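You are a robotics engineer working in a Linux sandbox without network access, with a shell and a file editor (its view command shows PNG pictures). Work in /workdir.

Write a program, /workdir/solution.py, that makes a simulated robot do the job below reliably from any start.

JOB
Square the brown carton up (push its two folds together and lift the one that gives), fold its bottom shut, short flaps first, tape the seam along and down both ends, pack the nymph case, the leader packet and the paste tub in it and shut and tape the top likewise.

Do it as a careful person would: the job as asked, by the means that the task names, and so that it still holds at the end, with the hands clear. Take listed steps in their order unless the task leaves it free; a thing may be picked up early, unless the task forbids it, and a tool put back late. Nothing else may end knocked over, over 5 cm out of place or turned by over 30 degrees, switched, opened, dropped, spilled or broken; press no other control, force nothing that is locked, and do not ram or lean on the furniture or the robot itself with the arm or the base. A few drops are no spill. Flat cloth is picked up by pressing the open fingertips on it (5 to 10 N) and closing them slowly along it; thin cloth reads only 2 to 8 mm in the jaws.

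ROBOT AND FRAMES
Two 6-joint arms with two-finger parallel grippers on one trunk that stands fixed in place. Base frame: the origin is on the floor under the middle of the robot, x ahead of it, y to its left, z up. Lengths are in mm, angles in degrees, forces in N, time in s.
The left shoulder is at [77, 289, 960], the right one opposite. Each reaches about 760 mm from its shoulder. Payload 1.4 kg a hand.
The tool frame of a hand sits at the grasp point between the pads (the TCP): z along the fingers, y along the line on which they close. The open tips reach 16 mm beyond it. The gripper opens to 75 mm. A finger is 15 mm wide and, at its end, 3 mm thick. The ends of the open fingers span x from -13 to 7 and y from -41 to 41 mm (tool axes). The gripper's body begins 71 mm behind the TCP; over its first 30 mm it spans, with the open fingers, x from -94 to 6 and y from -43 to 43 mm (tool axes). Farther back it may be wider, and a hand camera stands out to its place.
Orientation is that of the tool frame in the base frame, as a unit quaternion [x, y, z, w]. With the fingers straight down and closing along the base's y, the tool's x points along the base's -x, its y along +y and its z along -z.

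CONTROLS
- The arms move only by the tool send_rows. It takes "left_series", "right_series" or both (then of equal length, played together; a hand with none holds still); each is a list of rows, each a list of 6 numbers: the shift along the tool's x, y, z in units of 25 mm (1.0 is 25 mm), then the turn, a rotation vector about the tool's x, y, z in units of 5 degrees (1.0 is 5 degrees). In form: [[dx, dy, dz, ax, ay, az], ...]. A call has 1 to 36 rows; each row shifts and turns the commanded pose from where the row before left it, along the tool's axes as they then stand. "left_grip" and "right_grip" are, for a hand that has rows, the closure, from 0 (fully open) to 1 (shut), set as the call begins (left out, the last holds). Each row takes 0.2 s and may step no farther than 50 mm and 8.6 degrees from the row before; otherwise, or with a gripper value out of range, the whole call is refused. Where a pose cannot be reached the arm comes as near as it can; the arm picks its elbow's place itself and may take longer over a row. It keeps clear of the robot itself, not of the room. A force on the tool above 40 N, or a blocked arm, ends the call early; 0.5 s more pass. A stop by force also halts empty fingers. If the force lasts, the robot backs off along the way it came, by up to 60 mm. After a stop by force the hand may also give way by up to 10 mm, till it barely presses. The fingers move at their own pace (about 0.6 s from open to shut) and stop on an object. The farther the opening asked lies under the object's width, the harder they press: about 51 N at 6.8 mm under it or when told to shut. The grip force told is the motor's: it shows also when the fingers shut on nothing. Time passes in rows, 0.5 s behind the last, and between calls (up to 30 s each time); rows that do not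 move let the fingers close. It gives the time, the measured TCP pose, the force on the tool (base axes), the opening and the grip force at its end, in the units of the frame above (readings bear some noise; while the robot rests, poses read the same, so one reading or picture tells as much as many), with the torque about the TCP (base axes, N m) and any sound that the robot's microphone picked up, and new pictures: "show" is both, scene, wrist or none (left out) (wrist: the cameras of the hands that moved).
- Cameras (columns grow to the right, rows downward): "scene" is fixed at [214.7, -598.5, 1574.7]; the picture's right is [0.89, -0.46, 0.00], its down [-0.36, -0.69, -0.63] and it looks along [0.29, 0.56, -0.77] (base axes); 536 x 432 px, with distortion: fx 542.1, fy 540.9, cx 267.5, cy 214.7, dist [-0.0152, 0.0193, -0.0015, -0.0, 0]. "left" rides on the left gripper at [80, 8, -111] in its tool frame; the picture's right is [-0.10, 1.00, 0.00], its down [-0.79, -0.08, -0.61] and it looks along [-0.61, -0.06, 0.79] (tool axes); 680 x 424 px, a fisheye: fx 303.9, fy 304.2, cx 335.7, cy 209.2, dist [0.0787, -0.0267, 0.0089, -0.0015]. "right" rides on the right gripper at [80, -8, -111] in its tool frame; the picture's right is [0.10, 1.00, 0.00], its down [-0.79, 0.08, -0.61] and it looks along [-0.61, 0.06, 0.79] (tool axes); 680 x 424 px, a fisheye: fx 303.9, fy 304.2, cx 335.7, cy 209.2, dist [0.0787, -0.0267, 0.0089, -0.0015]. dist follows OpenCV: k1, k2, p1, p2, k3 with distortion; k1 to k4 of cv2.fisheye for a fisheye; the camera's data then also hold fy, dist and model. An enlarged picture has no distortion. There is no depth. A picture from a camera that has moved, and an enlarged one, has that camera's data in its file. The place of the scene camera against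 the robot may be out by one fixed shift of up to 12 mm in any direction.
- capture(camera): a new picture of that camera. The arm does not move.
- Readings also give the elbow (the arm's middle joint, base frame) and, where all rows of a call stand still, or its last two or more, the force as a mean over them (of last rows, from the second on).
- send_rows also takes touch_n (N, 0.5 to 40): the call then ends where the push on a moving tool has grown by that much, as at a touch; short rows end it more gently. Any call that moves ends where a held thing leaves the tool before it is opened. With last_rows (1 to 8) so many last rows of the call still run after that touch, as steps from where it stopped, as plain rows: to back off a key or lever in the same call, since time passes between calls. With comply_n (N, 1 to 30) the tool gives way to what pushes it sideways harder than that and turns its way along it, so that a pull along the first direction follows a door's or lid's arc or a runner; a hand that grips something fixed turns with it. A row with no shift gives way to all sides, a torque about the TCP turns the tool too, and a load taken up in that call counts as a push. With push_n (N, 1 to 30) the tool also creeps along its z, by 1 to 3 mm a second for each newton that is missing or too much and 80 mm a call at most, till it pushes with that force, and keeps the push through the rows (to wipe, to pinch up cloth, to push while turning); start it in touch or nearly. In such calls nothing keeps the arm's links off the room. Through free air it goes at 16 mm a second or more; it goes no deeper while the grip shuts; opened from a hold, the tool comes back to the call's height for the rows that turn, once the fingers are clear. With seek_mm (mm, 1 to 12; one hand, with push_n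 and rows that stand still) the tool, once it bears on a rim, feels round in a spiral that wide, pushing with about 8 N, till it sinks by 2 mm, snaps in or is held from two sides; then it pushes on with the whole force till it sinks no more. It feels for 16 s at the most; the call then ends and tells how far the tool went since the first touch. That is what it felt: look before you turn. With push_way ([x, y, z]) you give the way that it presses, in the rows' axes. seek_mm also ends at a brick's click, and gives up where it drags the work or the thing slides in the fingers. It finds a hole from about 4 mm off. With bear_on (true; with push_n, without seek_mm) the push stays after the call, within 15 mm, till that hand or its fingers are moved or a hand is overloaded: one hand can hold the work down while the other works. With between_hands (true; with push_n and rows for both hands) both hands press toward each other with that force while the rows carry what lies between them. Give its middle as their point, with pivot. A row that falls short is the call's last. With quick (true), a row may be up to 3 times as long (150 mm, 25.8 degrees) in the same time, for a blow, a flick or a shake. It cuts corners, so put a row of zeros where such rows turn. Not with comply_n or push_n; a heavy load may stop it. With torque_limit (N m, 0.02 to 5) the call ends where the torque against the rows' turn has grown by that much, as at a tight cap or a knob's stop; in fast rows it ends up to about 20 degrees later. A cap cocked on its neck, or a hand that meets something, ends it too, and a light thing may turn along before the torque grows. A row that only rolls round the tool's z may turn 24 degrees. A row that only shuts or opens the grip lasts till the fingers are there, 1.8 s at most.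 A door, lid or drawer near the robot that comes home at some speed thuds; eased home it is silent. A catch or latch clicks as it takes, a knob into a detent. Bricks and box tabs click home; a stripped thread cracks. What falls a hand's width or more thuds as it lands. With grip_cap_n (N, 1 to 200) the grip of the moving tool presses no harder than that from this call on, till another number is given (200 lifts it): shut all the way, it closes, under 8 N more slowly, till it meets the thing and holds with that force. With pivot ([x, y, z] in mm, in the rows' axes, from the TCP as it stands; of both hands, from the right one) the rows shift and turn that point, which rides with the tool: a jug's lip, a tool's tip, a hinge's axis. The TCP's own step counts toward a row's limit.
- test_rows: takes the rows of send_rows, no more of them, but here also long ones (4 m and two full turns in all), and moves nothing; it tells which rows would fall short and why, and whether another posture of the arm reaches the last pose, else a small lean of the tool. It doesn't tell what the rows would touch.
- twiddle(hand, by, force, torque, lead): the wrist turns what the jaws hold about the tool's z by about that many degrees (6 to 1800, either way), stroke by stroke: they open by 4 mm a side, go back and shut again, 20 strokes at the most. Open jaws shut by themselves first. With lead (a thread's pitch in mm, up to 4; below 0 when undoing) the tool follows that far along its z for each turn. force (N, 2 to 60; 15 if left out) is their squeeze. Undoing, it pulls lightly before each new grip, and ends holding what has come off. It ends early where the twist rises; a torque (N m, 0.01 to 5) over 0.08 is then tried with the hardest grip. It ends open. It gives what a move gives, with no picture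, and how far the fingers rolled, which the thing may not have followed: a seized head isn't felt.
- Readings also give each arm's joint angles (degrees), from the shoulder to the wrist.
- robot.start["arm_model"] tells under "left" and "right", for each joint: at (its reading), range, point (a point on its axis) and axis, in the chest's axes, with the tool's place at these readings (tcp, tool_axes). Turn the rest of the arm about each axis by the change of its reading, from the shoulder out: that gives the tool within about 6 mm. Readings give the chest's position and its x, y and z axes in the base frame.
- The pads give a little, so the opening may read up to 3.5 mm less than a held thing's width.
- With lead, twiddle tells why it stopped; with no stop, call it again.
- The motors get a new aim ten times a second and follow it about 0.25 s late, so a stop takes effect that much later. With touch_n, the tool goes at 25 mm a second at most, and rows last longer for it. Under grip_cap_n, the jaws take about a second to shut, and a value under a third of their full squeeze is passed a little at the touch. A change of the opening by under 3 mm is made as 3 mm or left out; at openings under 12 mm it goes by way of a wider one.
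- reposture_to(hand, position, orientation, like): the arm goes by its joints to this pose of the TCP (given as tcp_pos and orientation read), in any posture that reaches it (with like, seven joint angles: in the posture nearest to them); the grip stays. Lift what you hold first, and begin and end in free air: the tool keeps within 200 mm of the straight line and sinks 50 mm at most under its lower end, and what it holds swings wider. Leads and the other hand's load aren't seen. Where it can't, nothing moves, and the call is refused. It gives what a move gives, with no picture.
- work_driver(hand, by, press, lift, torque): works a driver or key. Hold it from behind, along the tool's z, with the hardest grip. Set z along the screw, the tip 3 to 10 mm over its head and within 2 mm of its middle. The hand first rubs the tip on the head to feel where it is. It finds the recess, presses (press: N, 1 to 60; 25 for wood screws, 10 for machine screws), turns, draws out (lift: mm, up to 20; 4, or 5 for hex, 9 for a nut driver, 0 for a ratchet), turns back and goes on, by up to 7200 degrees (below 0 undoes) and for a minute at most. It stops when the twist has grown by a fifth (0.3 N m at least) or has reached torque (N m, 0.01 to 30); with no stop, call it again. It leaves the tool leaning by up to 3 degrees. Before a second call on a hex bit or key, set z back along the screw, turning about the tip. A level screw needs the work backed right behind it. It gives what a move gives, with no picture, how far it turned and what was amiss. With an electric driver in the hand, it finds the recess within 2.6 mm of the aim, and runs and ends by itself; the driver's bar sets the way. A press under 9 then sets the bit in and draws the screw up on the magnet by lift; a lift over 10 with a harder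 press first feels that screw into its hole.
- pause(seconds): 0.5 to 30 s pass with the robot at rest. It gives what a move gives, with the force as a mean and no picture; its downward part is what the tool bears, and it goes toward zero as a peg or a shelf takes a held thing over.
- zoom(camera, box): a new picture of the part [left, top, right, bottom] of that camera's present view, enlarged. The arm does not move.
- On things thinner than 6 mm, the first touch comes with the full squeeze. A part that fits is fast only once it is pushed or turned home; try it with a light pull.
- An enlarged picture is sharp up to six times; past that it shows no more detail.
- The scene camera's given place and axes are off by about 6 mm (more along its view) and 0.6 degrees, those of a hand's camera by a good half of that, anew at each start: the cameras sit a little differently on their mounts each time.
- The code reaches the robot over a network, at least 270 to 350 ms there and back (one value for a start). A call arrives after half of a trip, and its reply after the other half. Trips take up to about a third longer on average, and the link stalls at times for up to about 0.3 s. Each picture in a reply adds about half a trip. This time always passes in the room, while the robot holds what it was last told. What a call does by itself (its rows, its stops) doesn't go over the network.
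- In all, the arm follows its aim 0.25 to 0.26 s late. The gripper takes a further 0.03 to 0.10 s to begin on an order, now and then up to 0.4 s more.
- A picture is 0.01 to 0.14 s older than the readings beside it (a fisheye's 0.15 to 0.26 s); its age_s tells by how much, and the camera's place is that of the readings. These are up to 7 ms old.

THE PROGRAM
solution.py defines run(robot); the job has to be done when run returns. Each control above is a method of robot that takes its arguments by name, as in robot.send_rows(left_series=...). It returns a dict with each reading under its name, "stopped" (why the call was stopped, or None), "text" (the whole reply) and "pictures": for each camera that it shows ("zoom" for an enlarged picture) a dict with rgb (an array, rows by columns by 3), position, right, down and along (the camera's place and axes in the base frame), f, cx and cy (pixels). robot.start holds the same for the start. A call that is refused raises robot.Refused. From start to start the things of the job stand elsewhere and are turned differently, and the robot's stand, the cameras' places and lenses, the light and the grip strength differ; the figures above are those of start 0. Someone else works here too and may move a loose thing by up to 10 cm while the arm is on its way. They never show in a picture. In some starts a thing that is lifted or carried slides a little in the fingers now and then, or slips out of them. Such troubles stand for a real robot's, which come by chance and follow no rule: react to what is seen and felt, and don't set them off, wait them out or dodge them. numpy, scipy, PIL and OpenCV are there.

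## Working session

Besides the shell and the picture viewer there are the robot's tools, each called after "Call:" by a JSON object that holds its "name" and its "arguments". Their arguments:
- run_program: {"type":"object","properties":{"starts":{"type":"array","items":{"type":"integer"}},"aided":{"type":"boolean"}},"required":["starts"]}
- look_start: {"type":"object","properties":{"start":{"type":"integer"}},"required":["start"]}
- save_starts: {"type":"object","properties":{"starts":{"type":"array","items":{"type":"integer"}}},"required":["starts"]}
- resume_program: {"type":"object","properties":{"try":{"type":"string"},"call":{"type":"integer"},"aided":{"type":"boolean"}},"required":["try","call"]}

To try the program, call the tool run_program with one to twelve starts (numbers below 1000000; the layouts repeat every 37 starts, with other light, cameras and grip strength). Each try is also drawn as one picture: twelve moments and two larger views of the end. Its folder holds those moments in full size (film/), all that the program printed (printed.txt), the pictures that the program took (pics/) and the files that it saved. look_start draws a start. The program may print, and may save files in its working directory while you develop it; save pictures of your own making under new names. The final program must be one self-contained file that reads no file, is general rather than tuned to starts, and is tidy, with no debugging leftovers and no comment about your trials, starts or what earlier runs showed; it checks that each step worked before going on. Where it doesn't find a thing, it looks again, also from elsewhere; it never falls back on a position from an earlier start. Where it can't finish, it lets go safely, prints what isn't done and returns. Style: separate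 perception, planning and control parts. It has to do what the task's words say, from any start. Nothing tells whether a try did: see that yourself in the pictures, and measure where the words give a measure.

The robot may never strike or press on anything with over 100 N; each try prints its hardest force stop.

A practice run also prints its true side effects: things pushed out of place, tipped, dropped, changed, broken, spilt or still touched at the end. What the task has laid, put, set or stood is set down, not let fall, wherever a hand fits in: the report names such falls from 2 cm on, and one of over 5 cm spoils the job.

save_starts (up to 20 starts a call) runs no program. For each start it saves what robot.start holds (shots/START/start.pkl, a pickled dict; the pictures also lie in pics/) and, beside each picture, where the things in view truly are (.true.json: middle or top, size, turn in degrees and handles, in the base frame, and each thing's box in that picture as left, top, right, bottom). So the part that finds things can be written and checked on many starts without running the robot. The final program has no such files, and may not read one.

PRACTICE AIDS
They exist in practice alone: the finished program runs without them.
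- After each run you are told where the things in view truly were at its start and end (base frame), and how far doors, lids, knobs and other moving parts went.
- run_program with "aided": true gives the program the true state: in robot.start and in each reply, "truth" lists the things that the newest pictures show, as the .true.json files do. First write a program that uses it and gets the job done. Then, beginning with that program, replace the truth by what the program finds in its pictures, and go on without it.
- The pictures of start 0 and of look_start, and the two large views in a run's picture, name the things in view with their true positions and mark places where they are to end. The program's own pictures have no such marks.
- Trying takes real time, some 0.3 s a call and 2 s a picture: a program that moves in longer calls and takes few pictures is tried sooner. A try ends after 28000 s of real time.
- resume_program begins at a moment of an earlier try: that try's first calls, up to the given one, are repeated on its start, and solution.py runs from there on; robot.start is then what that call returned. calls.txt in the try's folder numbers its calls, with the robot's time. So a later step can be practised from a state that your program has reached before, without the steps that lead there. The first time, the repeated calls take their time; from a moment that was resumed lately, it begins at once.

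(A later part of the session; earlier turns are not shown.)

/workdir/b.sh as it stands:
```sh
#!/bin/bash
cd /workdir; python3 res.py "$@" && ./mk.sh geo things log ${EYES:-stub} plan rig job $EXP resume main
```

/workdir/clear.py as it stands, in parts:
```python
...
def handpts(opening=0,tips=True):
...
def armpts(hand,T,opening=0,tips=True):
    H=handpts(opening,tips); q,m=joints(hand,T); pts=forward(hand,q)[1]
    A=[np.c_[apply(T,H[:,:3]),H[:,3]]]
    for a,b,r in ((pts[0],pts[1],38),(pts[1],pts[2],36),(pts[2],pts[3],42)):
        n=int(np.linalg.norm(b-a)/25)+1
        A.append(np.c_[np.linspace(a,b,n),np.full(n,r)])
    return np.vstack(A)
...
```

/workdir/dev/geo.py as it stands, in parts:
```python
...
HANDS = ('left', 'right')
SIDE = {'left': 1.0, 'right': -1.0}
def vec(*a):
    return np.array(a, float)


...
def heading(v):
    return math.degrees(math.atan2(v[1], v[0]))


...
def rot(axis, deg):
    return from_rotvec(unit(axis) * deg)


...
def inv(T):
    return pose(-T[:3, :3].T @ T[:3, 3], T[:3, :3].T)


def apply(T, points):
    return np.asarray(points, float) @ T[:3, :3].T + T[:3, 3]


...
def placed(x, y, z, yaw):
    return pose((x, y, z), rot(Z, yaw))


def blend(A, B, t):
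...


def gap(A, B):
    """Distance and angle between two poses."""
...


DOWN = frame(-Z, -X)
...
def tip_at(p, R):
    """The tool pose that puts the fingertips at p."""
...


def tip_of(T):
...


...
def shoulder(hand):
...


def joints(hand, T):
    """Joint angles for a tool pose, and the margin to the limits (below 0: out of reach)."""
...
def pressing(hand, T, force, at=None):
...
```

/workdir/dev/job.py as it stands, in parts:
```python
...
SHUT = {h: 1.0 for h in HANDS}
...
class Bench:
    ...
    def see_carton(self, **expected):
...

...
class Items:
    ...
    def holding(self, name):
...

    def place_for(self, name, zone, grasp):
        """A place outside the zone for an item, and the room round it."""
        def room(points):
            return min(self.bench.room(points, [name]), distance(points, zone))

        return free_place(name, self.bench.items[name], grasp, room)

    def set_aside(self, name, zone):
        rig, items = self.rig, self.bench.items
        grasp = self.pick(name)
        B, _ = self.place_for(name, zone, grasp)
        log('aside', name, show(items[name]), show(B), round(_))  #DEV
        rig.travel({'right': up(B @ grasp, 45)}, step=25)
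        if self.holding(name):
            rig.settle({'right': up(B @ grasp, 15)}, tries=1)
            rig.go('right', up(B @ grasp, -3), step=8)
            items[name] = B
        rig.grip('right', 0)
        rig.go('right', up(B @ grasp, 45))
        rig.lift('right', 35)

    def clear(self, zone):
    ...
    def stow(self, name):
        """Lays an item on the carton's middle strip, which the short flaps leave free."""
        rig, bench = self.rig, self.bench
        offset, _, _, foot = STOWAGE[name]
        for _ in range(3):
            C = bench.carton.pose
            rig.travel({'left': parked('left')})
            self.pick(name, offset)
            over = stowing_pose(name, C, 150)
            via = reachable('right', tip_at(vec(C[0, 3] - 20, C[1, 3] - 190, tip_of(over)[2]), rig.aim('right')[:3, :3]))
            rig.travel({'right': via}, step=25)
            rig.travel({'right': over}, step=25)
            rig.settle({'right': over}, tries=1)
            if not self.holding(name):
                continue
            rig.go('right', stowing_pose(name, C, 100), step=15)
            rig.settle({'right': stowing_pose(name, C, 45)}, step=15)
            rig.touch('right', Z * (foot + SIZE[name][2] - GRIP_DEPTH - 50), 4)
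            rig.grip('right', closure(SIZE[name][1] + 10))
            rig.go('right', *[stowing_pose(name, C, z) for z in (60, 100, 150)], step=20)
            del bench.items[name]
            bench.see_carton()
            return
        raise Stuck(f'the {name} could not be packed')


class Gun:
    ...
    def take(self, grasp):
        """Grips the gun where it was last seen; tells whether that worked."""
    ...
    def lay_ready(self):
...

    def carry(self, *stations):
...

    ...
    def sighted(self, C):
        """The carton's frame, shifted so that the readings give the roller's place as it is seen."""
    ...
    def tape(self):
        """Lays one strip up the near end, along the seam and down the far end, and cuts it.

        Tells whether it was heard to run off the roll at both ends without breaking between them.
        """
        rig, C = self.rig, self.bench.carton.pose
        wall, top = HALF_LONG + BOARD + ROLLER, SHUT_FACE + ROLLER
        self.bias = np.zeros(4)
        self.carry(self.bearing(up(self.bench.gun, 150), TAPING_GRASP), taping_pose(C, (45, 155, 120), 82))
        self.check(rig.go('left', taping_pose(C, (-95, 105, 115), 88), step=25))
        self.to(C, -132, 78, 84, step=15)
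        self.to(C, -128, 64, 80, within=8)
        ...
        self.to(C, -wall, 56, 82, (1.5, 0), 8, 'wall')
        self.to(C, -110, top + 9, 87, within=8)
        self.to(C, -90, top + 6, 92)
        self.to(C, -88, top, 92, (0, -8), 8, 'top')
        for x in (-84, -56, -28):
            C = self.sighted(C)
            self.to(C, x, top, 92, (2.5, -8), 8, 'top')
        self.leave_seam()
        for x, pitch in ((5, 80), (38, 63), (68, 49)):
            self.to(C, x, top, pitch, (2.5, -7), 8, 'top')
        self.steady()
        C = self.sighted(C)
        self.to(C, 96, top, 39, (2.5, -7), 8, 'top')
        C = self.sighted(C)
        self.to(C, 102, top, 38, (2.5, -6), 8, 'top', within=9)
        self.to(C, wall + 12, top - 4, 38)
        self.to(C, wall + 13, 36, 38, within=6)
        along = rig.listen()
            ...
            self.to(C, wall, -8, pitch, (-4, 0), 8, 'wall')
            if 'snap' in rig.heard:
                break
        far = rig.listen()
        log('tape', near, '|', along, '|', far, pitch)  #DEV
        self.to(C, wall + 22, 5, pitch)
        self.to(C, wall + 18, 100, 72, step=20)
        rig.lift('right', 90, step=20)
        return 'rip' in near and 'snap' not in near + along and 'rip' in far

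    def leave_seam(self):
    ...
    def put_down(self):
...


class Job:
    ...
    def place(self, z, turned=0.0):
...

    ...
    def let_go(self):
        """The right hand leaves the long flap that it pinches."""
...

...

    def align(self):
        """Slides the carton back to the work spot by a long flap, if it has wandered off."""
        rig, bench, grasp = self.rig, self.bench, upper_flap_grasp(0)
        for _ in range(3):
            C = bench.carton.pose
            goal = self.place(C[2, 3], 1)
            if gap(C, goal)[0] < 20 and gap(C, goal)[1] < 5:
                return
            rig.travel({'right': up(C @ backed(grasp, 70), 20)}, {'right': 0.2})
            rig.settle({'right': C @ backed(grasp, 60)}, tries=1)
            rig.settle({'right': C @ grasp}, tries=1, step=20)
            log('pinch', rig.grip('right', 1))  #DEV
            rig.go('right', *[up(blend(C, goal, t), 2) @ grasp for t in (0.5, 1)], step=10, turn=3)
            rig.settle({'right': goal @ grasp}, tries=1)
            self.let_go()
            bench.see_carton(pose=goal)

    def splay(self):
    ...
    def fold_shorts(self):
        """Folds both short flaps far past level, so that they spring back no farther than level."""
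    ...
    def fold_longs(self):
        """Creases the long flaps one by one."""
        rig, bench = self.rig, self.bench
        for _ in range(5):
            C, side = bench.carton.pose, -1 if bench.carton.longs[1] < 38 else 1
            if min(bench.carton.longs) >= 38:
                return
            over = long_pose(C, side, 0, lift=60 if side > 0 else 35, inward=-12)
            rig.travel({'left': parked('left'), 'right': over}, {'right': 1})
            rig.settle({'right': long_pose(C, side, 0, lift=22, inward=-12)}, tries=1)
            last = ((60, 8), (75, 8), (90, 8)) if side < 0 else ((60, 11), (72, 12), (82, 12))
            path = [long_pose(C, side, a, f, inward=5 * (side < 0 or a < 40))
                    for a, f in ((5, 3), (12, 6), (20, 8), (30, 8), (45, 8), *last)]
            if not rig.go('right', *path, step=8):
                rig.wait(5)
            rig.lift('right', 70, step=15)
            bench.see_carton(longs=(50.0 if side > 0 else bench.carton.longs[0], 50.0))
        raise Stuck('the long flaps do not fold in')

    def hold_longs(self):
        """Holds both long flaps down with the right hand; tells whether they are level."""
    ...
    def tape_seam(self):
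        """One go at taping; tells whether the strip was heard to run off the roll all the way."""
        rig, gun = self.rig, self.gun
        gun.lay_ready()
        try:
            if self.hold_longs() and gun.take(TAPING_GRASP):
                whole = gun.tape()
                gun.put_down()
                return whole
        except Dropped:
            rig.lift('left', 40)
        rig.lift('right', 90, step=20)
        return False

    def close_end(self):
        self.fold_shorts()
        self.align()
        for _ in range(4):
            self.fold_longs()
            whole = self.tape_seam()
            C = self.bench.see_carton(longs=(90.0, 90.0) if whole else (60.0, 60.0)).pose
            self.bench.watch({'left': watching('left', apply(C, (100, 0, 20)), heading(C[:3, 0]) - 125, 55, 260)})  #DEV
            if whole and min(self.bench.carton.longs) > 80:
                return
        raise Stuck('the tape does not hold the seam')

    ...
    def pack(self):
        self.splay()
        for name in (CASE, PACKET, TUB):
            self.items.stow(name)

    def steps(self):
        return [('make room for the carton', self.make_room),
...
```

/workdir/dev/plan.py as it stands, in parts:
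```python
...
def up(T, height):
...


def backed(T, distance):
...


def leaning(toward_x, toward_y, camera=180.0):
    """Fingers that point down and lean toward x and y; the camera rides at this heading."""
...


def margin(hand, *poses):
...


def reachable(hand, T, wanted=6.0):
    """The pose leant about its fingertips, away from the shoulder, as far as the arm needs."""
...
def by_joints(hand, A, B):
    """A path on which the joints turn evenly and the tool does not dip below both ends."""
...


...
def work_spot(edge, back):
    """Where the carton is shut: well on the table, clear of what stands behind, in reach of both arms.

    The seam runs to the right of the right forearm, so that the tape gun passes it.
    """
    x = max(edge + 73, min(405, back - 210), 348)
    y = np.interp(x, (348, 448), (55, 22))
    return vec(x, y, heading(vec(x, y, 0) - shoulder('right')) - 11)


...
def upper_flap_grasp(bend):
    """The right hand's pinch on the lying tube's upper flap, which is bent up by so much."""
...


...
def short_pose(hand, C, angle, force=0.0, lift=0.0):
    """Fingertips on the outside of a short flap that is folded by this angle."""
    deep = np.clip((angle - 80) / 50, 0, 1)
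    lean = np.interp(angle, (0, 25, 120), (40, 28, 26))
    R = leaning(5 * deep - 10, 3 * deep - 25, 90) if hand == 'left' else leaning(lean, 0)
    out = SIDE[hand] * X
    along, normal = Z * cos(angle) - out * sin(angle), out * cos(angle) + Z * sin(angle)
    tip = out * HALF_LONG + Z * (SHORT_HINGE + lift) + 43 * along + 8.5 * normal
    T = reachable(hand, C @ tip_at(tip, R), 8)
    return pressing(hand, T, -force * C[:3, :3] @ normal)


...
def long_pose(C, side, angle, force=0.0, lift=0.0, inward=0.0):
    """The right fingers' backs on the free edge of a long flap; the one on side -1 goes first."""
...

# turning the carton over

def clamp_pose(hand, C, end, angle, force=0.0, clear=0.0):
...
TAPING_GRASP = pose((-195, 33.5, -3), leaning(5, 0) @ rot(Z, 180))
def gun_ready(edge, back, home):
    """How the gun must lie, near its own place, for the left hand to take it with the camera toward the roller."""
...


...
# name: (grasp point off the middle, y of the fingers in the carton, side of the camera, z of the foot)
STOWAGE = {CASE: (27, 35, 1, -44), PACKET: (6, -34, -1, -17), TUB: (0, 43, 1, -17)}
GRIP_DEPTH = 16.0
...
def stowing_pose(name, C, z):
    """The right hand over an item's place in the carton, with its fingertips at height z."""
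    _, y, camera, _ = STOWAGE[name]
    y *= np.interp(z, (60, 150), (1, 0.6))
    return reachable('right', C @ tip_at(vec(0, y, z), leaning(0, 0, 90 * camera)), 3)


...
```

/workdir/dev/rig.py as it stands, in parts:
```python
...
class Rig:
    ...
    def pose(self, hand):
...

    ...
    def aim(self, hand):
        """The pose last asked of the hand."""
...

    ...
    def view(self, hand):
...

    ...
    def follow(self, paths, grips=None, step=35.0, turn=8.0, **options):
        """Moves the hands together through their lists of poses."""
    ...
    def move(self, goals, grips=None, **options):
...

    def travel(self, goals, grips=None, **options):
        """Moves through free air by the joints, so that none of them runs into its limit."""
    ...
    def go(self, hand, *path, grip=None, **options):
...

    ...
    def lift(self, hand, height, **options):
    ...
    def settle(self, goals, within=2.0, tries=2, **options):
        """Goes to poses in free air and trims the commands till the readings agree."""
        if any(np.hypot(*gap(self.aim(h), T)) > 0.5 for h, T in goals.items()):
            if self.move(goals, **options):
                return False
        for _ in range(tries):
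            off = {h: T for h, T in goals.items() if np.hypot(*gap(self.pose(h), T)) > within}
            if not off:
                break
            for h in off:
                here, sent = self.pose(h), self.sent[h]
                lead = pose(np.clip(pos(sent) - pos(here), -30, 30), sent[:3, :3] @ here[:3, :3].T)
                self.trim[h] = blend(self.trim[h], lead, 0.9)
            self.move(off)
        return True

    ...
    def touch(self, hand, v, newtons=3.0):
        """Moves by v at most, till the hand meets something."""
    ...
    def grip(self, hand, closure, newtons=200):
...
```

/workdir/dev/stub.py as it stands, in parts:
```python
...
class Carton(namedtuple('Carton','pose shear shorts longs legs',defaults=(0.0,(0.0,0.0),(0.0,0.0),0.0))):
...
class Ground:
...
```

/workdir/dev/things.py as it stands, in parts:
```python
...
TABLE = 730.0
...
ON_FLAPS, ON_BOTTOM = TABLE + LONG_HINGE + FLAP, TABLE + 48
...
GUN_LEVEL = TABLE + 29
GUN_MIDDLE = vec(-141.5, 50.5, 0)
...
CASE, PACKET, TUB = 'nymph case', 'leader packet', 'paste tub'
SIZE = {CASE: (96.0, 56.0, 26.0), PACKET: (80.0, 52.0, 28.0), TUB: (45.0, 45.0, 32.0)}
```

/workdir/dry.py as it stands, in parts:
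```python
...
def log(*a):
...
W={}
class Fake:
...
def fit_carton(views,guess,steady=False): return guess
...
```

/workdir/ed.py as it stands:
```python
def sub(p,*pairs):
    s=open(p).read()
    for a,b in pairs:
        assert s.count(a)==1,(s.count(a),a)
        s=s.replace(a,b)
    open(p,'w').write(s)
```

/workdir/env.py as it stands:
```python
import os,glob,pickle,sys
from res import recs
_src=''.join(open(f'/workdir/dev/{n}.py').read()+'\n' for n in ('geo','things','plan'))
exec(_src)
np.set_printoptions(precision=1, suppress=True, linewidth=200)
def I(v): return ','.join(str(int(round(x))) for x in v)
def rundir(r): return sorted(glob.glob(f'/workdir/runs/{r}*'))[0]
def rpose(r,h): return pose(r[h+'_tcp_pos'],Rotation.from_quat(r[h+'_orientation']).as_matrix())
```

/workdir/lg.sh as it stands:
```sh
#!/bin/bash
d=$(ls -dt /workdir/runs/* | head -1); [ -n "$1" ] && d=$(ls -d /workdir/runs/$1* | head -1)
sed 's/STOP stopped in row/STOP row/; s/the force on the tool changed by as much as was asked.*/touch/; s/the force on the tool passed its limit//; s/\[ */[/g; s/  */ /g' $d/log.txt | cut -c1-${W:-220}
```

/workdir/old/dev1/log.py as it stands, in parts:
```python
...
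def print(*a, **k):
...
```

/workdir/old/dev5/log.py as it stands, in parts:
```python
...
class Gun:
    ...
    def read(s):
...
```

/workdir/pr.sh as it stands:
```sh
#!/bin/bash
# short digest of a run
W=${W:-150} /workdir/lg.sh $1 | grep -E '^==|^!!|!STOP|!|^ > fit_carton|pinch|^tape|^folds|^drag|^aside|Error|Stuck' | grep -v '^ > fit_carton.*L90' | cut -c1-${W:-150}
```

```bash
cd /workdir; for s in 0 17; do W=170 ./pr.sh 077_start$s | sed -n '/== 2/,$p' | grep -v '^!!\|raise\|Stuck' | cut -c1-100; done; W=170 ./lg.sh 077_start0 | grep -A30 -m1 '^#[0-9]* fold_longs' | cut -c1-120
```

```text
== 2 stand it bottom up
pinch 2.7
#297 let_go r 495,-29,943 d9,7,13 r3,-3,0 F1,0,0 w38 m72 !right hand o1 (row 1: the arm can't take t
 > fit_carton 467,36,846 yaw44 sh10 S0,0 L1,-5
== 3 lay the tape gun ready
== 4 shut and tape the bottom
 > fit_carton 464,37,846 yaw40 sh3 S41,0 L-2,-5
 > fit_carton 474,44,846 yaw40 sh3 S41,38 L-1,-5
 > fit_carton 476,48,846 yaw39 sh3 S102,102 L-1,-5
pinch 2.7
 > fit_carton 454,22,846 yaw30 sh3 S97,94 L-1,-5
 > fit_carton 466,3,846 yaw29 sh2 S97,93 L-1,51
 > fit_carton 442,-54,846 yaw34 sh-1 S96,93 L47,51
#545 to l 308,-97,1141 d-6,13,-23 r6,2,0 F-2,3,-6 w22 m61 !left hand ouarm can: row 6 (row 6: the ar
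== 2 stand it bottom up
pinch 2.7
 > fit_carton 369,60,846 yaw54 sh12 S0,0 L1,-3
== 3 lay the tape gun ready
== 4 shut and tape the bottom
 > fit_carton 368,65,846 yaw49 sh4 S35,0 L-2,-3
 > fit_carton 375,68,846 yaw49 sh4 S35,37 L-1,-3
 > fit_carton 373,64,846 yaw48 sh3 S99,99 L-1,-4
pinch 2.5
 > fit_carton 361,50,846 yaw41 sh3 S95,92 L-1,-3
 > fit_carton 374,35,846 yaw40 sh3 S94,92 L-2,52
 > fit_carton 356,14,846 yaw43 sh-1 S94,92 L50,52
#528 to l 242,-65,1132 d-6,16,-23 r7,0,0 F-1,2,-6 w22 m50 !left hand ou arm can: row 7 (row 7: the a
#459 fold_longs l 288,388,1033 d8,8,-2 r0,1,-1 F2,0,1 w75 m8 r 494,-84,994 d-9,-2,-5 r1,2,-1 F-3,-2,-3 w0 m25 
#460 fold_longs r 496,-85,983 d-7,-3,-2 r0,1,-1 F1,0,1 w0 m28 
#461 fold_longs r 502,-82,984 d-1,0,-1 r0,0,0 F-3,-3,-1 w0 m29 
#466 fold_longs r 492,-48,913 d11,1,16 r-1,-4,0 F-3,-3,11 w0 m21 
#474 fold_longs r 487,-48,964 d6,1,-4 r0,-1,0 F0,2,-1 w0 m5 
#478 watch l 371,170,1071 d0,8,-1 r1,1,1 F-2,0,-3 w75 m9 r 374,-119,1061 d3,-2,-11 r-1,-2,1 F2,1,0 w75 m5 
 > fit_carton 466,3,846 yaw29 sh2 S97,93 L-1,51
#483 fold_longs l 290,388,1033 d10,8,-2 r0,1,0 F1,1,1 w75 m8 r 421,107,1022 d-5,-4,0 r-1,-1,1 F-2,-3,-1 w0 m25 
#484 fold_longs r 421,108,984 d-4,-3,-1 r-1,0,1 F1,1,1 w0 m37 
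#486 fold_longs r 426,111,984 d0,0,-1 r0,0,0 F-3,-2,-2 w0 m36 
#491 fold_longs r 465,45,913 d15,17,33 r6,-3,1 F-6,-7,25 w0 m34 
#498 fold_longs r 458,36,951 d8,7,1 r2,-1,0 F1,0,-1 w0 m34 
#503 watch l 385,150,1070 d3,8,-2 r1,1,1 F-1,1,-2 w75 m9 r 386,-134,1063 d4,3,-9 r1,0,-1 F0,0,-2 w75 m4 
 > fit_carton 442,-54,846 yaw34 sh-1 S96,93 L47,51
#506 watch l 410,356,948 d0,4,-2 r0,2,-1 F2,1,0 w75 m34 
 > find_gun 527,203,759 yaw-70
#511 hold_longs l 328,164,1103 d6,9,-1 r1,1,1 F0,0,-2 w75 m11 r 458,2,992 d3,1,-1 r0,-2,1 F-4,-1,-1 w0 m20 
#512 hold_longs r 460,4,974 d4,3,1 r0,0,0 F0,0,1 w0 m25 
#513 hold_longs r 458,2,968 d2,1,-5 r0,0,0 F2,1,0 w0 m25 
#517 hold_longs r 469,-13,905 d4,18,24 r7,2,0 F-1,1,12 w0 m20 
 > fit_carton 446,-58,846 yaw34 sh-1 S96,93 L90,86
#523 take l 494,397,842 d3,-1,-4 r0,1,-1 F-2,0,0 w75 m26 
#524 take l 493,396,814 d1,-1,-2 r0,1,0 F1,0,1 w75 m26 
#526 take l 493,398,811 d1,0,-5 r0,1,0 F3,2,-2 w75 m27 
 > find_gun 527,203,759 yaw-70
#527 take l 493,398,796 d2,1,0 r0,0,0 F-1,-1,1 w75 m27 
#528 take l 494,399,756 d3,2,0 r0,0,0 F0,-1,2 w75 m27 
#530 take l 495,399,753 d3,1,-3 r0,0,0 F-4,-1,1 w22 m27 
#533 carry l 499,401,901 d2,10,-13 r3,1,0 F0,-1,-6 w22 m18 
#540 carry l 396,98,1167 d1,10,-16 r2,4,1 F2,-1,-2 w22 m49 
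#543 tape l 282,-32,1164 d-7,12,-22 r5,3,-1 F-2,1,-7 w22 m55 
```

```bash
cd /workdir; cat > a.py <<'E'
from ed import sub
sub('dev/plan.py',
("""    lean = np.interp(angle, (0, 25, 120), (40, 28, 26))
    R = leaning(5 * deep - 10, 3 * deep - 25, 90) if hand == 'left' else leaning(lean, 0)
""","""    R = rot(Z, 180 * (hand == 'right')) @ leaning(5 * deep - 10, 3 * deep - 25, 90)
"""),
("# turning the carton over\n",'''# moving the carton and turning it over

def sliding_pose(hand, C, force=0.0, clear=0.0, lift=0.0):
    """Fingertips on a long wall of the standing carton."""
    tip = vec(-15, SIDE[hand] * (74.5 + clear), 18 + lift)
    T = reachable(hand, C @ tip_at(tip, rot(Y, -12 if hand == 'left' else -30) @ rot(X, -38 * SIDE[hand]) @ DOWN))
    return pressing(hand, T, -SIDE[hand] * force * C[:3, 1])

'''))
sub('dev/job.py',
('''        """Slides the carton back to the work spot by a long flap, if it has wandered off."""
        rig, bench, grasp = self.rig, self.bench, upper_flap_grasp(0)
        for _ in range(3):
            C = bench.carton.pose
            goal = self.place(C[2, 3], 1)
            if gap(C, goal)[0] < 20 and gap(C, goal)[1] < 5:
                return
            rig.travel({'right': up(C @ backed(grasp, 70), 20)}, {'right': 0.2})
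            rig.settle({'right': C @ backed(grasp, 60)}, tries=1)
            rig.settle({'right': C @ grasp}, tries=1, step=20)
            log('pinch', rig.grip('right', 1))  #DEV
            rig.go('right', *[up(blend(C, goal, t), 2) @ grasp for t in (0.5, 1)], step=10, turn=3)
            rig.settle({'right': goal @ grasp}, tries=1)
            self.let_go()
            bench.see_carton(pose=goal)
''','''        """Slides the carton back to the work spot between both hands, if it has wandered off."""
        rig, bench = self.rig, self.bench

        def clamp(C, *how):
            return {h: sliding_pose(h, C, *how) for h in HANDS}

        for _ in range(3):
            C = bench.carton.pose
            goal = self.place(C[2, 3])
            if gap(C, goal)[0] < within[0] and gap(C, goal)[1] < within[1]:
                return
            rig.travel(clamp(C, 0, 45, 110), SHUT)
            rig.settle(clamp(C, 0, 18), tries=1, step=20)
            rig.move(clamp(C), step=6)
            rig.follow({h: [clamp(blend(C, goal, t), 8)[h] for t in np.linspace(0, 1, 4)] for h in HANDS}, step=8, turn=3)
            left, right = (rig.tip(h, goal) for h in HANDS)
            missed = placed((left[0] + right[0]) / 2 + 15, (left[1] + right[1]) / 2, 0, heading(left - right) - 90)
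            rig.move(clamp(goal @ inv(missed), 8), step=6, turn=3)
            rig.follow({h: [clamp(goal, 0, 22)[h], clamp(goal, 0, 50, 120)[h]] for h in HANDS}, step=15)
            bench.see_carton(pose=goal)
'''),
("def align(self):","def align(self, within=(13, 3.5)):"),
("""            rig.lift('right', 70, step=15)
""","""            rig.go('right', reachable('right', long_pose(C, side, 90, lift=85)), step=15)
"""),
("""        self.fold_shorts()
        self.align()
        for _ in range(4):
            self.fold_longs()
""","""        self.fold_shorts()
        self.align((25, 7))
        for _ in range(4):
            self.fold_longs()
            self.align()
"""),
("""            self.items.stow(name)
""","""            self.items.stow(name)
        self.align()
"""),
)
E
python3 a.py; cat > tol2.py <<'E'
import sys; sys.argv=sys.argv[:1]
exec(open('/workdir/dry.py').read())
def trial(dx,z,spot,what='tape',back=-26):
    job=W['job']=Job(Fake()); b=job.bench; W.update(k=4,res={},back=585+dx+back,ly=110,tray=(460+dx,-355))
    b.ground=Ground([],[]); b.ground.back=W['back']; b.spot=vec(*spot)
    x,y,a=b.spot; b.carton=Carton(placed(x,y,z,a))
    job.gun.home=placed(454+dx,415,GUN_LEVEL,0)@pose(-GUN_MIDDLE); b.gun=job.gun.ready=gun_ready(b.ground.edge,b.ground.back,job.gun.home)
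    if 'shorts' in what: job.fold_shorts()
    if 'align' in what: b.carton=Carton(placed(x+15,y-15,z,a+4)); job.align()
    if 'longs' in what: job.fold_longs()
    if 'tape' in what: job.hold_longs(); job.gun.take(TAPING_GRASP); job.gun.tape()
    m={}
    for (k,n),v in W['res'].items():
        if 'see' not in k and v<m.get(n,(99,))[0]: m[n]=(v,k[1:])
    return ' '.join(f'{n}{v:.0f}@{k}' for n,(v,k) in m.items() if v<(3 if 'ik' in n else 12))
E
cat > a.py <<'E'
exec(open('/workdir/tol2.py').read())
for dx,spot in ((-50,(348,55,40)),(0,(375,46,37)),(100,(448,22,29)),(100,(475,50,40))):
    for z in (ON_FLAPS,ON_BOTTOM):
        for what in os.environ['O'].split(): print(dx,spot,z,what,trial(dx,z,spot,what),flush=True)
E
O="shorts" python3 a.py > /tmp/o1 & O="align" python3 a.py > /tmp/o2; wait; cat /tmp/o1 /tmp/o2
```

```text
-50 (348, 55, 40) 846.0 shorts arms2@fold_shorts:579
-50 (348, 55, 40) 778.0 shorts arms2@fold_shorts:579
0 (375, 46, 37) 846.0 shorts arms-0@fold_shorts:579
0 (375, 46, 37) 778.0 shorts arms-0@fold_shorts:579
100 (448, 22, 29) 846.0 shorts arms-5@fold_shorts:579
100 (448, 22, 29) 778.0 shorts arms1@fold_shorts:579
100 (475, 50, 40) 846.0 shorts arms7@fold_shorts:579
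100 (475, 50, 40) 778.0 shorts arms7@fold_shorts:579
-50 (348, 55, 40) 846.0 align 
-50 (348, 55, 40) 778.0 align trunk-l-18@align:523
0 (375, 46, 37) 846.0 align 
0 (375, 46, 37) 778.0 align trunk-l-10@align:529
100 (448, 22, 29) 846.0 align 
100 (448, 22, 29) 778.0 align 
100 (475, 50, 40) 846.0 align 
100 (475, 50, 40) 778.0 align 
```

```bash
cd /workdir; sed -i "s/rot(Y, -12 if hand == 'left' else -30)/rot(Y, 10 if hand == 'left' else -30)/" dev/plan.py; cat > a.py <<'E'
from env import *
import clear as CL
nH=len(CL.handpts())
def near(Tl,Tr):
    A=CL.armpts('left',Tl,0); B=CL.armpts('right',Tr,0)
    D=np.linalg.norm(A[:,None,:3]-B[None,:,:3],axis=2)-A[:,None,3]-B[None,:,3]; i,j=np.unravel_index(D.argmin(),D.shape)
    nm=lambda k,T,P: ('h'+I(apply(inv(T),P[k,:3]))) if k<nH else f'a{k-nH}/{len(P)-nH}'
    return f'{D.min():.0f} {nm(i,Tl,A)} {nm(j,Tr,B)} m{margin("left",Tl):.0f},{margin("right",Tr):.0f}'
for spot in ((348,55,40),(448,22,29),(475,50,40),(474,46,48)):
  for z in (ON_FLAPS,ON_BOTTOM):
    C=placed(spot[0],spot[1],z,spot[2]); print(spot,z,' | '.join(f'{a}: '+near(*[short_pose(h,C,a,F) for h in HANDS]) for a,F in ((-22,0),(65,5.5),(95,4),(125,4))))
print(joints('right',short_pose('right',C,95,4))[0])
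E
python3 a.py
```

```text
(348, 55, 40) 846.0 -22: 196 h-27,-43,-71 h-44,-43,-71 m33,37 | 65: 69 h-44,-43,-71 h-44,-43,-71 m39,38 | 95: 60 h-44,-43,-71 h-44,-43,-71 m46,37 | 125: 67 h-27,-43,-71 h-44,-43,-71 m50,35
(348, 55, 40) 778.0 -22: 196 h-44,-43,-71 h-27,-43,-71 m48,41 | 65: 69 h-44,-43,-71 h-44,-43,-71 m54,38 | 95: 60 h-44,-43,-71 h-44,-43,-71 m60,39 | 125: 67 h-27,-43,-71 h-44,-43,-71 m64,40
(448, 22, 29) 846.0 -22: 169 a15/25 h-94,-43,-71 m11,36 | 65: 68 h-44,-43,-71 h-44,-43,-71 m14,34 | 95: 60 h-44,-43,-71 h-44,-43,-71 m23,33 | 125: 67 h-27,-43,-71 h-44,-43,-71 m30,30
(448, 22, 29) 778.0 -22: 176 a15/25 h-94,-43,-101 m9,40 | 65: 68 h-44,-43,-71 h-44,-43,-71 m30,39 | 95: 60 h-44,-43,-71 h-44,-43,-71 m38,39 | 125: 68 h-27,-43,-71 h-44,-43,-71 m43,40
(475, 50, 40) 846.0 -22: 185 a15/25 h-94,-43,-71 m9,25 | 65: 67 h-44,-43,-71 h-44,-43,-71 m19,22 | 95: 59 h-44,-43,-71 h-44,-43,-71 m27,19 | 125: 67 h-27,-43,-71 h-44,-43,-71 m32,17
(475, 50, 40) 778.0 -22: 193 h-44,-43,-71 h-44,-43,-71 m21,25 | 65: 67 h-44,-43,-71 h-44,-43,-71 m34,25 | 95: 60 h-44,-43,-71 h-44,-43,-71 m41,26 | 125: 67 h-27,-43,-71 h-44,-43,-71 m46,26
(474, 46, 48) 846.0 -22: 194 h-44,-43,-71 h-44,-43,-71 m19,12 | 65: 67 h-44,-43,-71 h-44,-43,-71 m27,14 | 95: 59 h-44,-43,-71 h-44,-43,-71 m33,13 | 125: 66 h-27,-43,-71 h-44,-43,-71 m37,11
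(474, 46, 48) 778.0 -22: 196 h-44,-43,-71 h-27,-43,-71 m31,12 | 65: 68 h-44,-43,-71 h-44,-43,-71 m41,14 | 95: 59 h-44,-43,-71 h-44,-43,-71 m47,15 | 125: 67 h-27,-43,-71 h-44,-43,-71 m50,16
[  34.2   47.9   69.8   61.1   65.3 -102.8]
```

```bash
cd /workdir; cat > a.py <<'E'
exec(open('/workdir/tol2.py').read())
for dx,spot in eval(os.environ['O']):
    az=heading(vec(spot[0],spot[1],0)-shoulder('right'))
    print(dx,spot,'|',' || '.join(trial(dx,z,(spot[0],spot[1],az+spot[2])) for z in (ON_FLAPS,ON_BOTTOM)),flush=True)
E
O="[(-50,(x,y,a)) for x,y in ((348,55),(365,55),(355,100)) for a in (-11,-15)]" python3 a.py > /tmp/o1 & O="[(-50,(x,y,a)) for x,y in ((365,130),(380,100)) for a in (-11,-15)]+[(50,(405,36,a)) for a in (-11,-15)]" python3 a.py > /tmp/o2; wait; cat /tmp/o1 /tmp/o2
```

```text
-50 (348, 55, -11) | gunarm-5@tape:332 arms1@leave_seam:361 || trunk-l-22@tape:320 leaf-l-14@tape:341 gunarm-6@tape:332 arms1@leave_seam:361
-50 (348, 55, -15) | gunarm-5@tape:332 arms1@leave_seam:361 || trunk-l-29@tape:320 leaf-l-29@tape:341 gunarm-7@tape:332 arms1@leave_seam:361
-50 (365, 55, -11) | gunarm-5@tape:332 arms1@leave_seam:361 || trunk-l-12@tape:320 leaf-r6@leave_seam:362 leaf-l-36@tape:341 gunarm-7@tape:332 arms1@leave_seam:361
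-50 (365, 55, -15) | leaf-l5@tape:341 gunarm-6@tape:332 arms1@leave_seam:361 || trunk-l-18@tape:320 leaf-l-50@tape:341 gunarm-7@tape:332 arms1@leave_seam:361
-50 (355, 100, -11) | gunarm-5@tape:332 arms1@leave_seam:361 || ik-l-0@tape:322 trunk-l-13@tape:320 leaf-r9@leave_seam:362 leaf-l9@tape:346 gunarm-6@tape:332 arms2@leave_seam:361
-50 (355, 100, -15) | gunarm-6@tape:332 arms1@leave_seam:361 || ik-l-2@tape:322 trunk-l-19@tape:320 leaf-l-3@tape:342 gunarm-7@tape:332 arms2@leave_seam:361
-50 (365, 130, -11) | ik-r-14@leave_seam:362 gunarm-5@tape:332 arms1@leave_seam:361 || ik-l-3@tape:322 trunk-l-4@tape:320 ik-r2@leave_seam:362 leaf-r-2@leave_seam:362 leaf-l11@tape:353 gunarm-6@tape:332 arms2@leave_seam:361
-50 (365, 130, -15) | ik-l-0@carry:277 gunarm-5@tape:332 arms2@leave_seam:361 || ik-l-4@tape:320 trunk-l-10@tape:320 leaf-r4@leave_seam:362 leaf-l1@tape:346 gunarm-6@tape:332 arms2@leave_seam:361
-50 (380, 100, -11) | ik-r-2@leave_seam:362 gunarm-5@tape:332 arms1@leave_seam:361 || ik-l2@tape:320 trunk-l2@tape:320 leaf-r-11@leave_seam:362 leaf-l-20@tape:346 gunarm-7@tape:332 arms2@leave_seam:361
-50 (380, 100, -15) | leaf-l4@tape:342 gunarm-6@tape:332 arms2@leave_seam:361 || ik-l1@tape:320 trunk-l-3@tape:329 leaf-r-4@leave_seam:362 leaf-l-41@tape:342 gunarm-7@tape:332 arms2@leave_seam:361
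50 (405, 36, -11) | gunarm-6@tape:332 arms1@leave_seam:361 || gunarm-7@tape:332 arms1@leave_seam:361 leaf-l4@tape:341
50 (405, 36, -15) | gunarm-6@tape:332 arms1@leave_seam:361 || trunk-l11@tape:329 gunarm-7@tape:332 arms2@leave_seam:361 leaf-l-9@tape:341
```

```bash
cd /workdir; cat > a.py <<'E'
from ed import sub
sub('dev/plan.py',
("""    x = max(edge + 73, min(405, back - 210), 348)
    y = np.interp(x, (348, 448), (55, 22))
    return vec(x, y, heading(vec(x, y, 0) - shoulder('right')) - 11)""",
"""    x = max(edge + 73, min(405, back - 210), 352)
    y = np.interp(x, (352, 448), (55, 22)) + np.clip(0.9 * (x + 210 - back), 0, 42)
    return vec(x, y, heading(vec(x, y, 0) - shoulder('right')) - 11.5)"""),
("STOWAGE = {CASE: (27, 35, 1, -44), PACKET: (6, -34, -1, -17), TUB: (0, 43, 1, -17)}","STOWAGE = {CASE: (34, 42, 1, -44), PACKET: (16, -43, -1, -17), TUB: (0, 43, 1, -17)}"),
("y *= np.interp(z, (60, 150), (1, 0.6))","y *= np.interp(z, (30, 150), (1, 0.6))"),
)
sub('dev/rig.py',
("""            off = {h: T for h, T in goals.items() if np.hypot(*gap(self.pose(h), T)) > within}
""","""            off = {h: T for h, T in goals.items()
                   if np.hypot(*gap(self.pose(h), T)) > within and np.linalg.norm(self.last[h + '_force']) < 10}
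"""))
sub('dev/job.py',
("""            via = reachable('right', tip_at(vec(C[0, 3] - 20, C[1, 3] - 190, tip_of(over)[2]), rig.aim('right')[:3, :3]))
            rig.travel({'right': via}, step=25)
            rig.travel({'right': over}, step=25)
            rig.settle({'right': over}, tries=1)
            if not self.holding(name):
                continue
            rig.go('right', stowing_pose(name, C, 100), step=15)
            rig.settle({'right': stowing_pose(name, C, 45)}, step=15)
            rig.touch('right', Z * (foot + SIZE[name][2] - GRIP_DEPTH - 50), 4)
""","""            beside = [reachable('right', tip_at(vec(C[0, 3] + 5, C[1, 3] - 195, z), rig.aim('right')[:3, :3]))
                      for z in (TABLE + 75, tip_of(over)[2])]
            if not self.carry(name, *beside, over):
                continue
            rig.settle({'right': over}, tries=1)
            C = (fit_carton([rig.view('right')], bench.carton, steady=True) or bench.carton).pose
            rig.go('right', stowing_pose(name, C, 150), stowing_pose(name, C, 110), step=15)
            rig.settle({'right': stowing_pose(name, C, 66)}, step=15)
            if not rig.go('right', stowing_pose(name, C, 30), step=10, touch_n=6):
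                rig.touch('right', Z * (foot + SIZE[name][2] - GRIP_DEPTH - 35), 4)
            log('stowed', name, I(rig.tip('right', C)))  #DEV
"""),
("""rig.go('right', *[stowing_pose(name, C, z) for z in (60, 100, 150)], step=20)""","""rig.go('right', *[stowing_pose(name, C, z) for z in (30, 100, 150)], step=20)"""),
("""    def place_for(self""",'''    def carry(self, name, *stations):
        """Carries the held item through these poses; tells whether it is still held."""
        for T in stations:
            self.rig.go('right', *by_joints('right', self.rig.aim('right'), T), step=25)
            if not self.holding(name):
                self.bench.items[name][:2, 3] = tip_of(self.rig.pose('right'))[:2]
                self.rig.lift('right', 40)
                return False
        return True

    def place_for(self'''),
("""        rig.travel({'right': up(B @ grasp, 45)}, step=25)
        if self.holding(name):
            rig.settle({'right': up(B @ grasp, 15)}, tries=1)
            rig.go('right', up(B @ grasp, -3), step=8)
            items[name] = B
        rig.grip('right', 0)
        rig.go('right', up(B @ grasp, 45))
        rig.lift('right', 35)
""","""        if self.carry(name, up(B @ grasp, 45)):
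            rig.settle({'right': up(B @ grasp, 15)}, tries=1)
            rig.go('right', up(B @ grasp, -3), step=8)
            items[name] = B
            rig.grip('right', 0)
            rig.go('right', up(B @ grasp, 45))
            rig.lift('right', 35)
"""),
("""        for x, pitch in ((5, 80), (38, 63), (68, 49)):
            self.to""","""        for x, pitch in ((-3, 83), (22, 70), (46, 59), (68, 49)):
            C = self.sighted(C)
            self.to"""),
("""        return 'rip' in near and 'snap' not in near + along and 'rip' in far
""","""        return vec('rip' in near, 'rip' in along and 'snap' not in near + along, 'rip' in far) > 0
"""),
("Tells whether it was heard to run off the roll at both ends without breaking between them.","Tells for each of these three parts whether the tape was heard to run off the roll unbroken."),
('"""One go at taping; tells whether the strip was heard to run off the roll all the way."""','"""One go at taping; tells which of the strip\'s three parts were laid."""'),
("""                whole = gun.tape()
                gun.put_down()
                return whole
""","""                laid = gun.tape()
                gun.put_down()
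"""),
("""        gun.lay_ready()
        try:""","""        laid = np.zeros(3, bool)
        gun.lay_ready()
        try:"""),
("""            rig.lift('left', 40)
        rig.lift('right', 90, step=20)
        return False
""","""            rig.lift('left', 40)
        if rig.tip('right', self.bench.carton.pose)[2] < 100:
            rig.lift('right', 110, step=20)
        return laid
"""),
("""        for _ in range(4):
            self.fold_longs()
            self.align()
            whole = self.tape_seam()
            C = self.bench.see_carton(longs=(90.0, 90.0) if whole else (60.0, 60.0)).pose""","""        laid = np.zeros(3, bool)
        for _ in range(4):
            self.fold_longs()
            self.align()
            laid |= self.tape_seam()
            C = self.bench.see_carton(longs=(90.0, 90.0) if laid.any() else (55.0, 55.0)).pose"""),
("if whole and min(","if laid.all() and min("),
)
E
python3 a.py; (N=9 python3 dry.py 3 18 & N=9 python3 dry.py 0 23; wait); ./b.sh - 0 9
```

```text
0 d [ 100. -100.] 448,22,28 {'ny': '522,-324', 'le': '450,-427', 'pa': '437,-545'} 4fold_shorts:591/arms-1 4tape:343/gunarm-5 5turn_over:688/ik-l-3 7tape:343/gunarm-6
3 d [-50. 100.] 352,93,42 {'ny': '293,-210', 'le': '307,-339', 'pa': '286,-447'} 4tape:343/gunarm-5 5turn_over:669/trunk-l-8 5turn_over:670/trunk-l-15 5turn_over:671/trunk-l-9 5turn_over:681/trunk-l-25 5turn_over:682/trunk-l-20 7tape:331/trunk-l-17 7tape:333/trunk-l-9 7tape:340/trunk-l-12 7tape:343/trunk-l-3 7tape:343/gunarm-6
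18 d [   0. -100.] 360,52,38 {'pa': '332,-520'} 4tape:343/gunarm-5 5turn_over:669/trunk-l-1 5turn_over:670/trunk-l-6 5turn_over:671/trunk-l-1 7tape:331/trunk-l-16 7tape:333/trunk-l-7 7tape:340/trunk-l-11 7tape:343/trunk-l-1 7tape:343/gunarm-6
23 d [-50.  50.] 352,93,42 {'ny': '301,-365', 'le': '500,-206', 'pa': '285,-483'} 0pick:107/trunk-r-2 0pick:108/trunk-r-0 0pick:119/trunk-r-2 0pick:120/trunk-r-16 0pick:121/trunk-r-3 4tape:343/gunarm-5 5turn_over:669/trunk-l-8 5turn_over:670/trunk-l-15 5turn_over:671/trunk-l-9 5turn_over:681/trunk-l-25 5turn_over:682/trunk-l-20 7tape:331/trunk-l-17 7tape:333/trunk-l-9 7tape:340/trunk-l-12 7tape:343/trunk-l-3 7tape:343/gunarm-6
```

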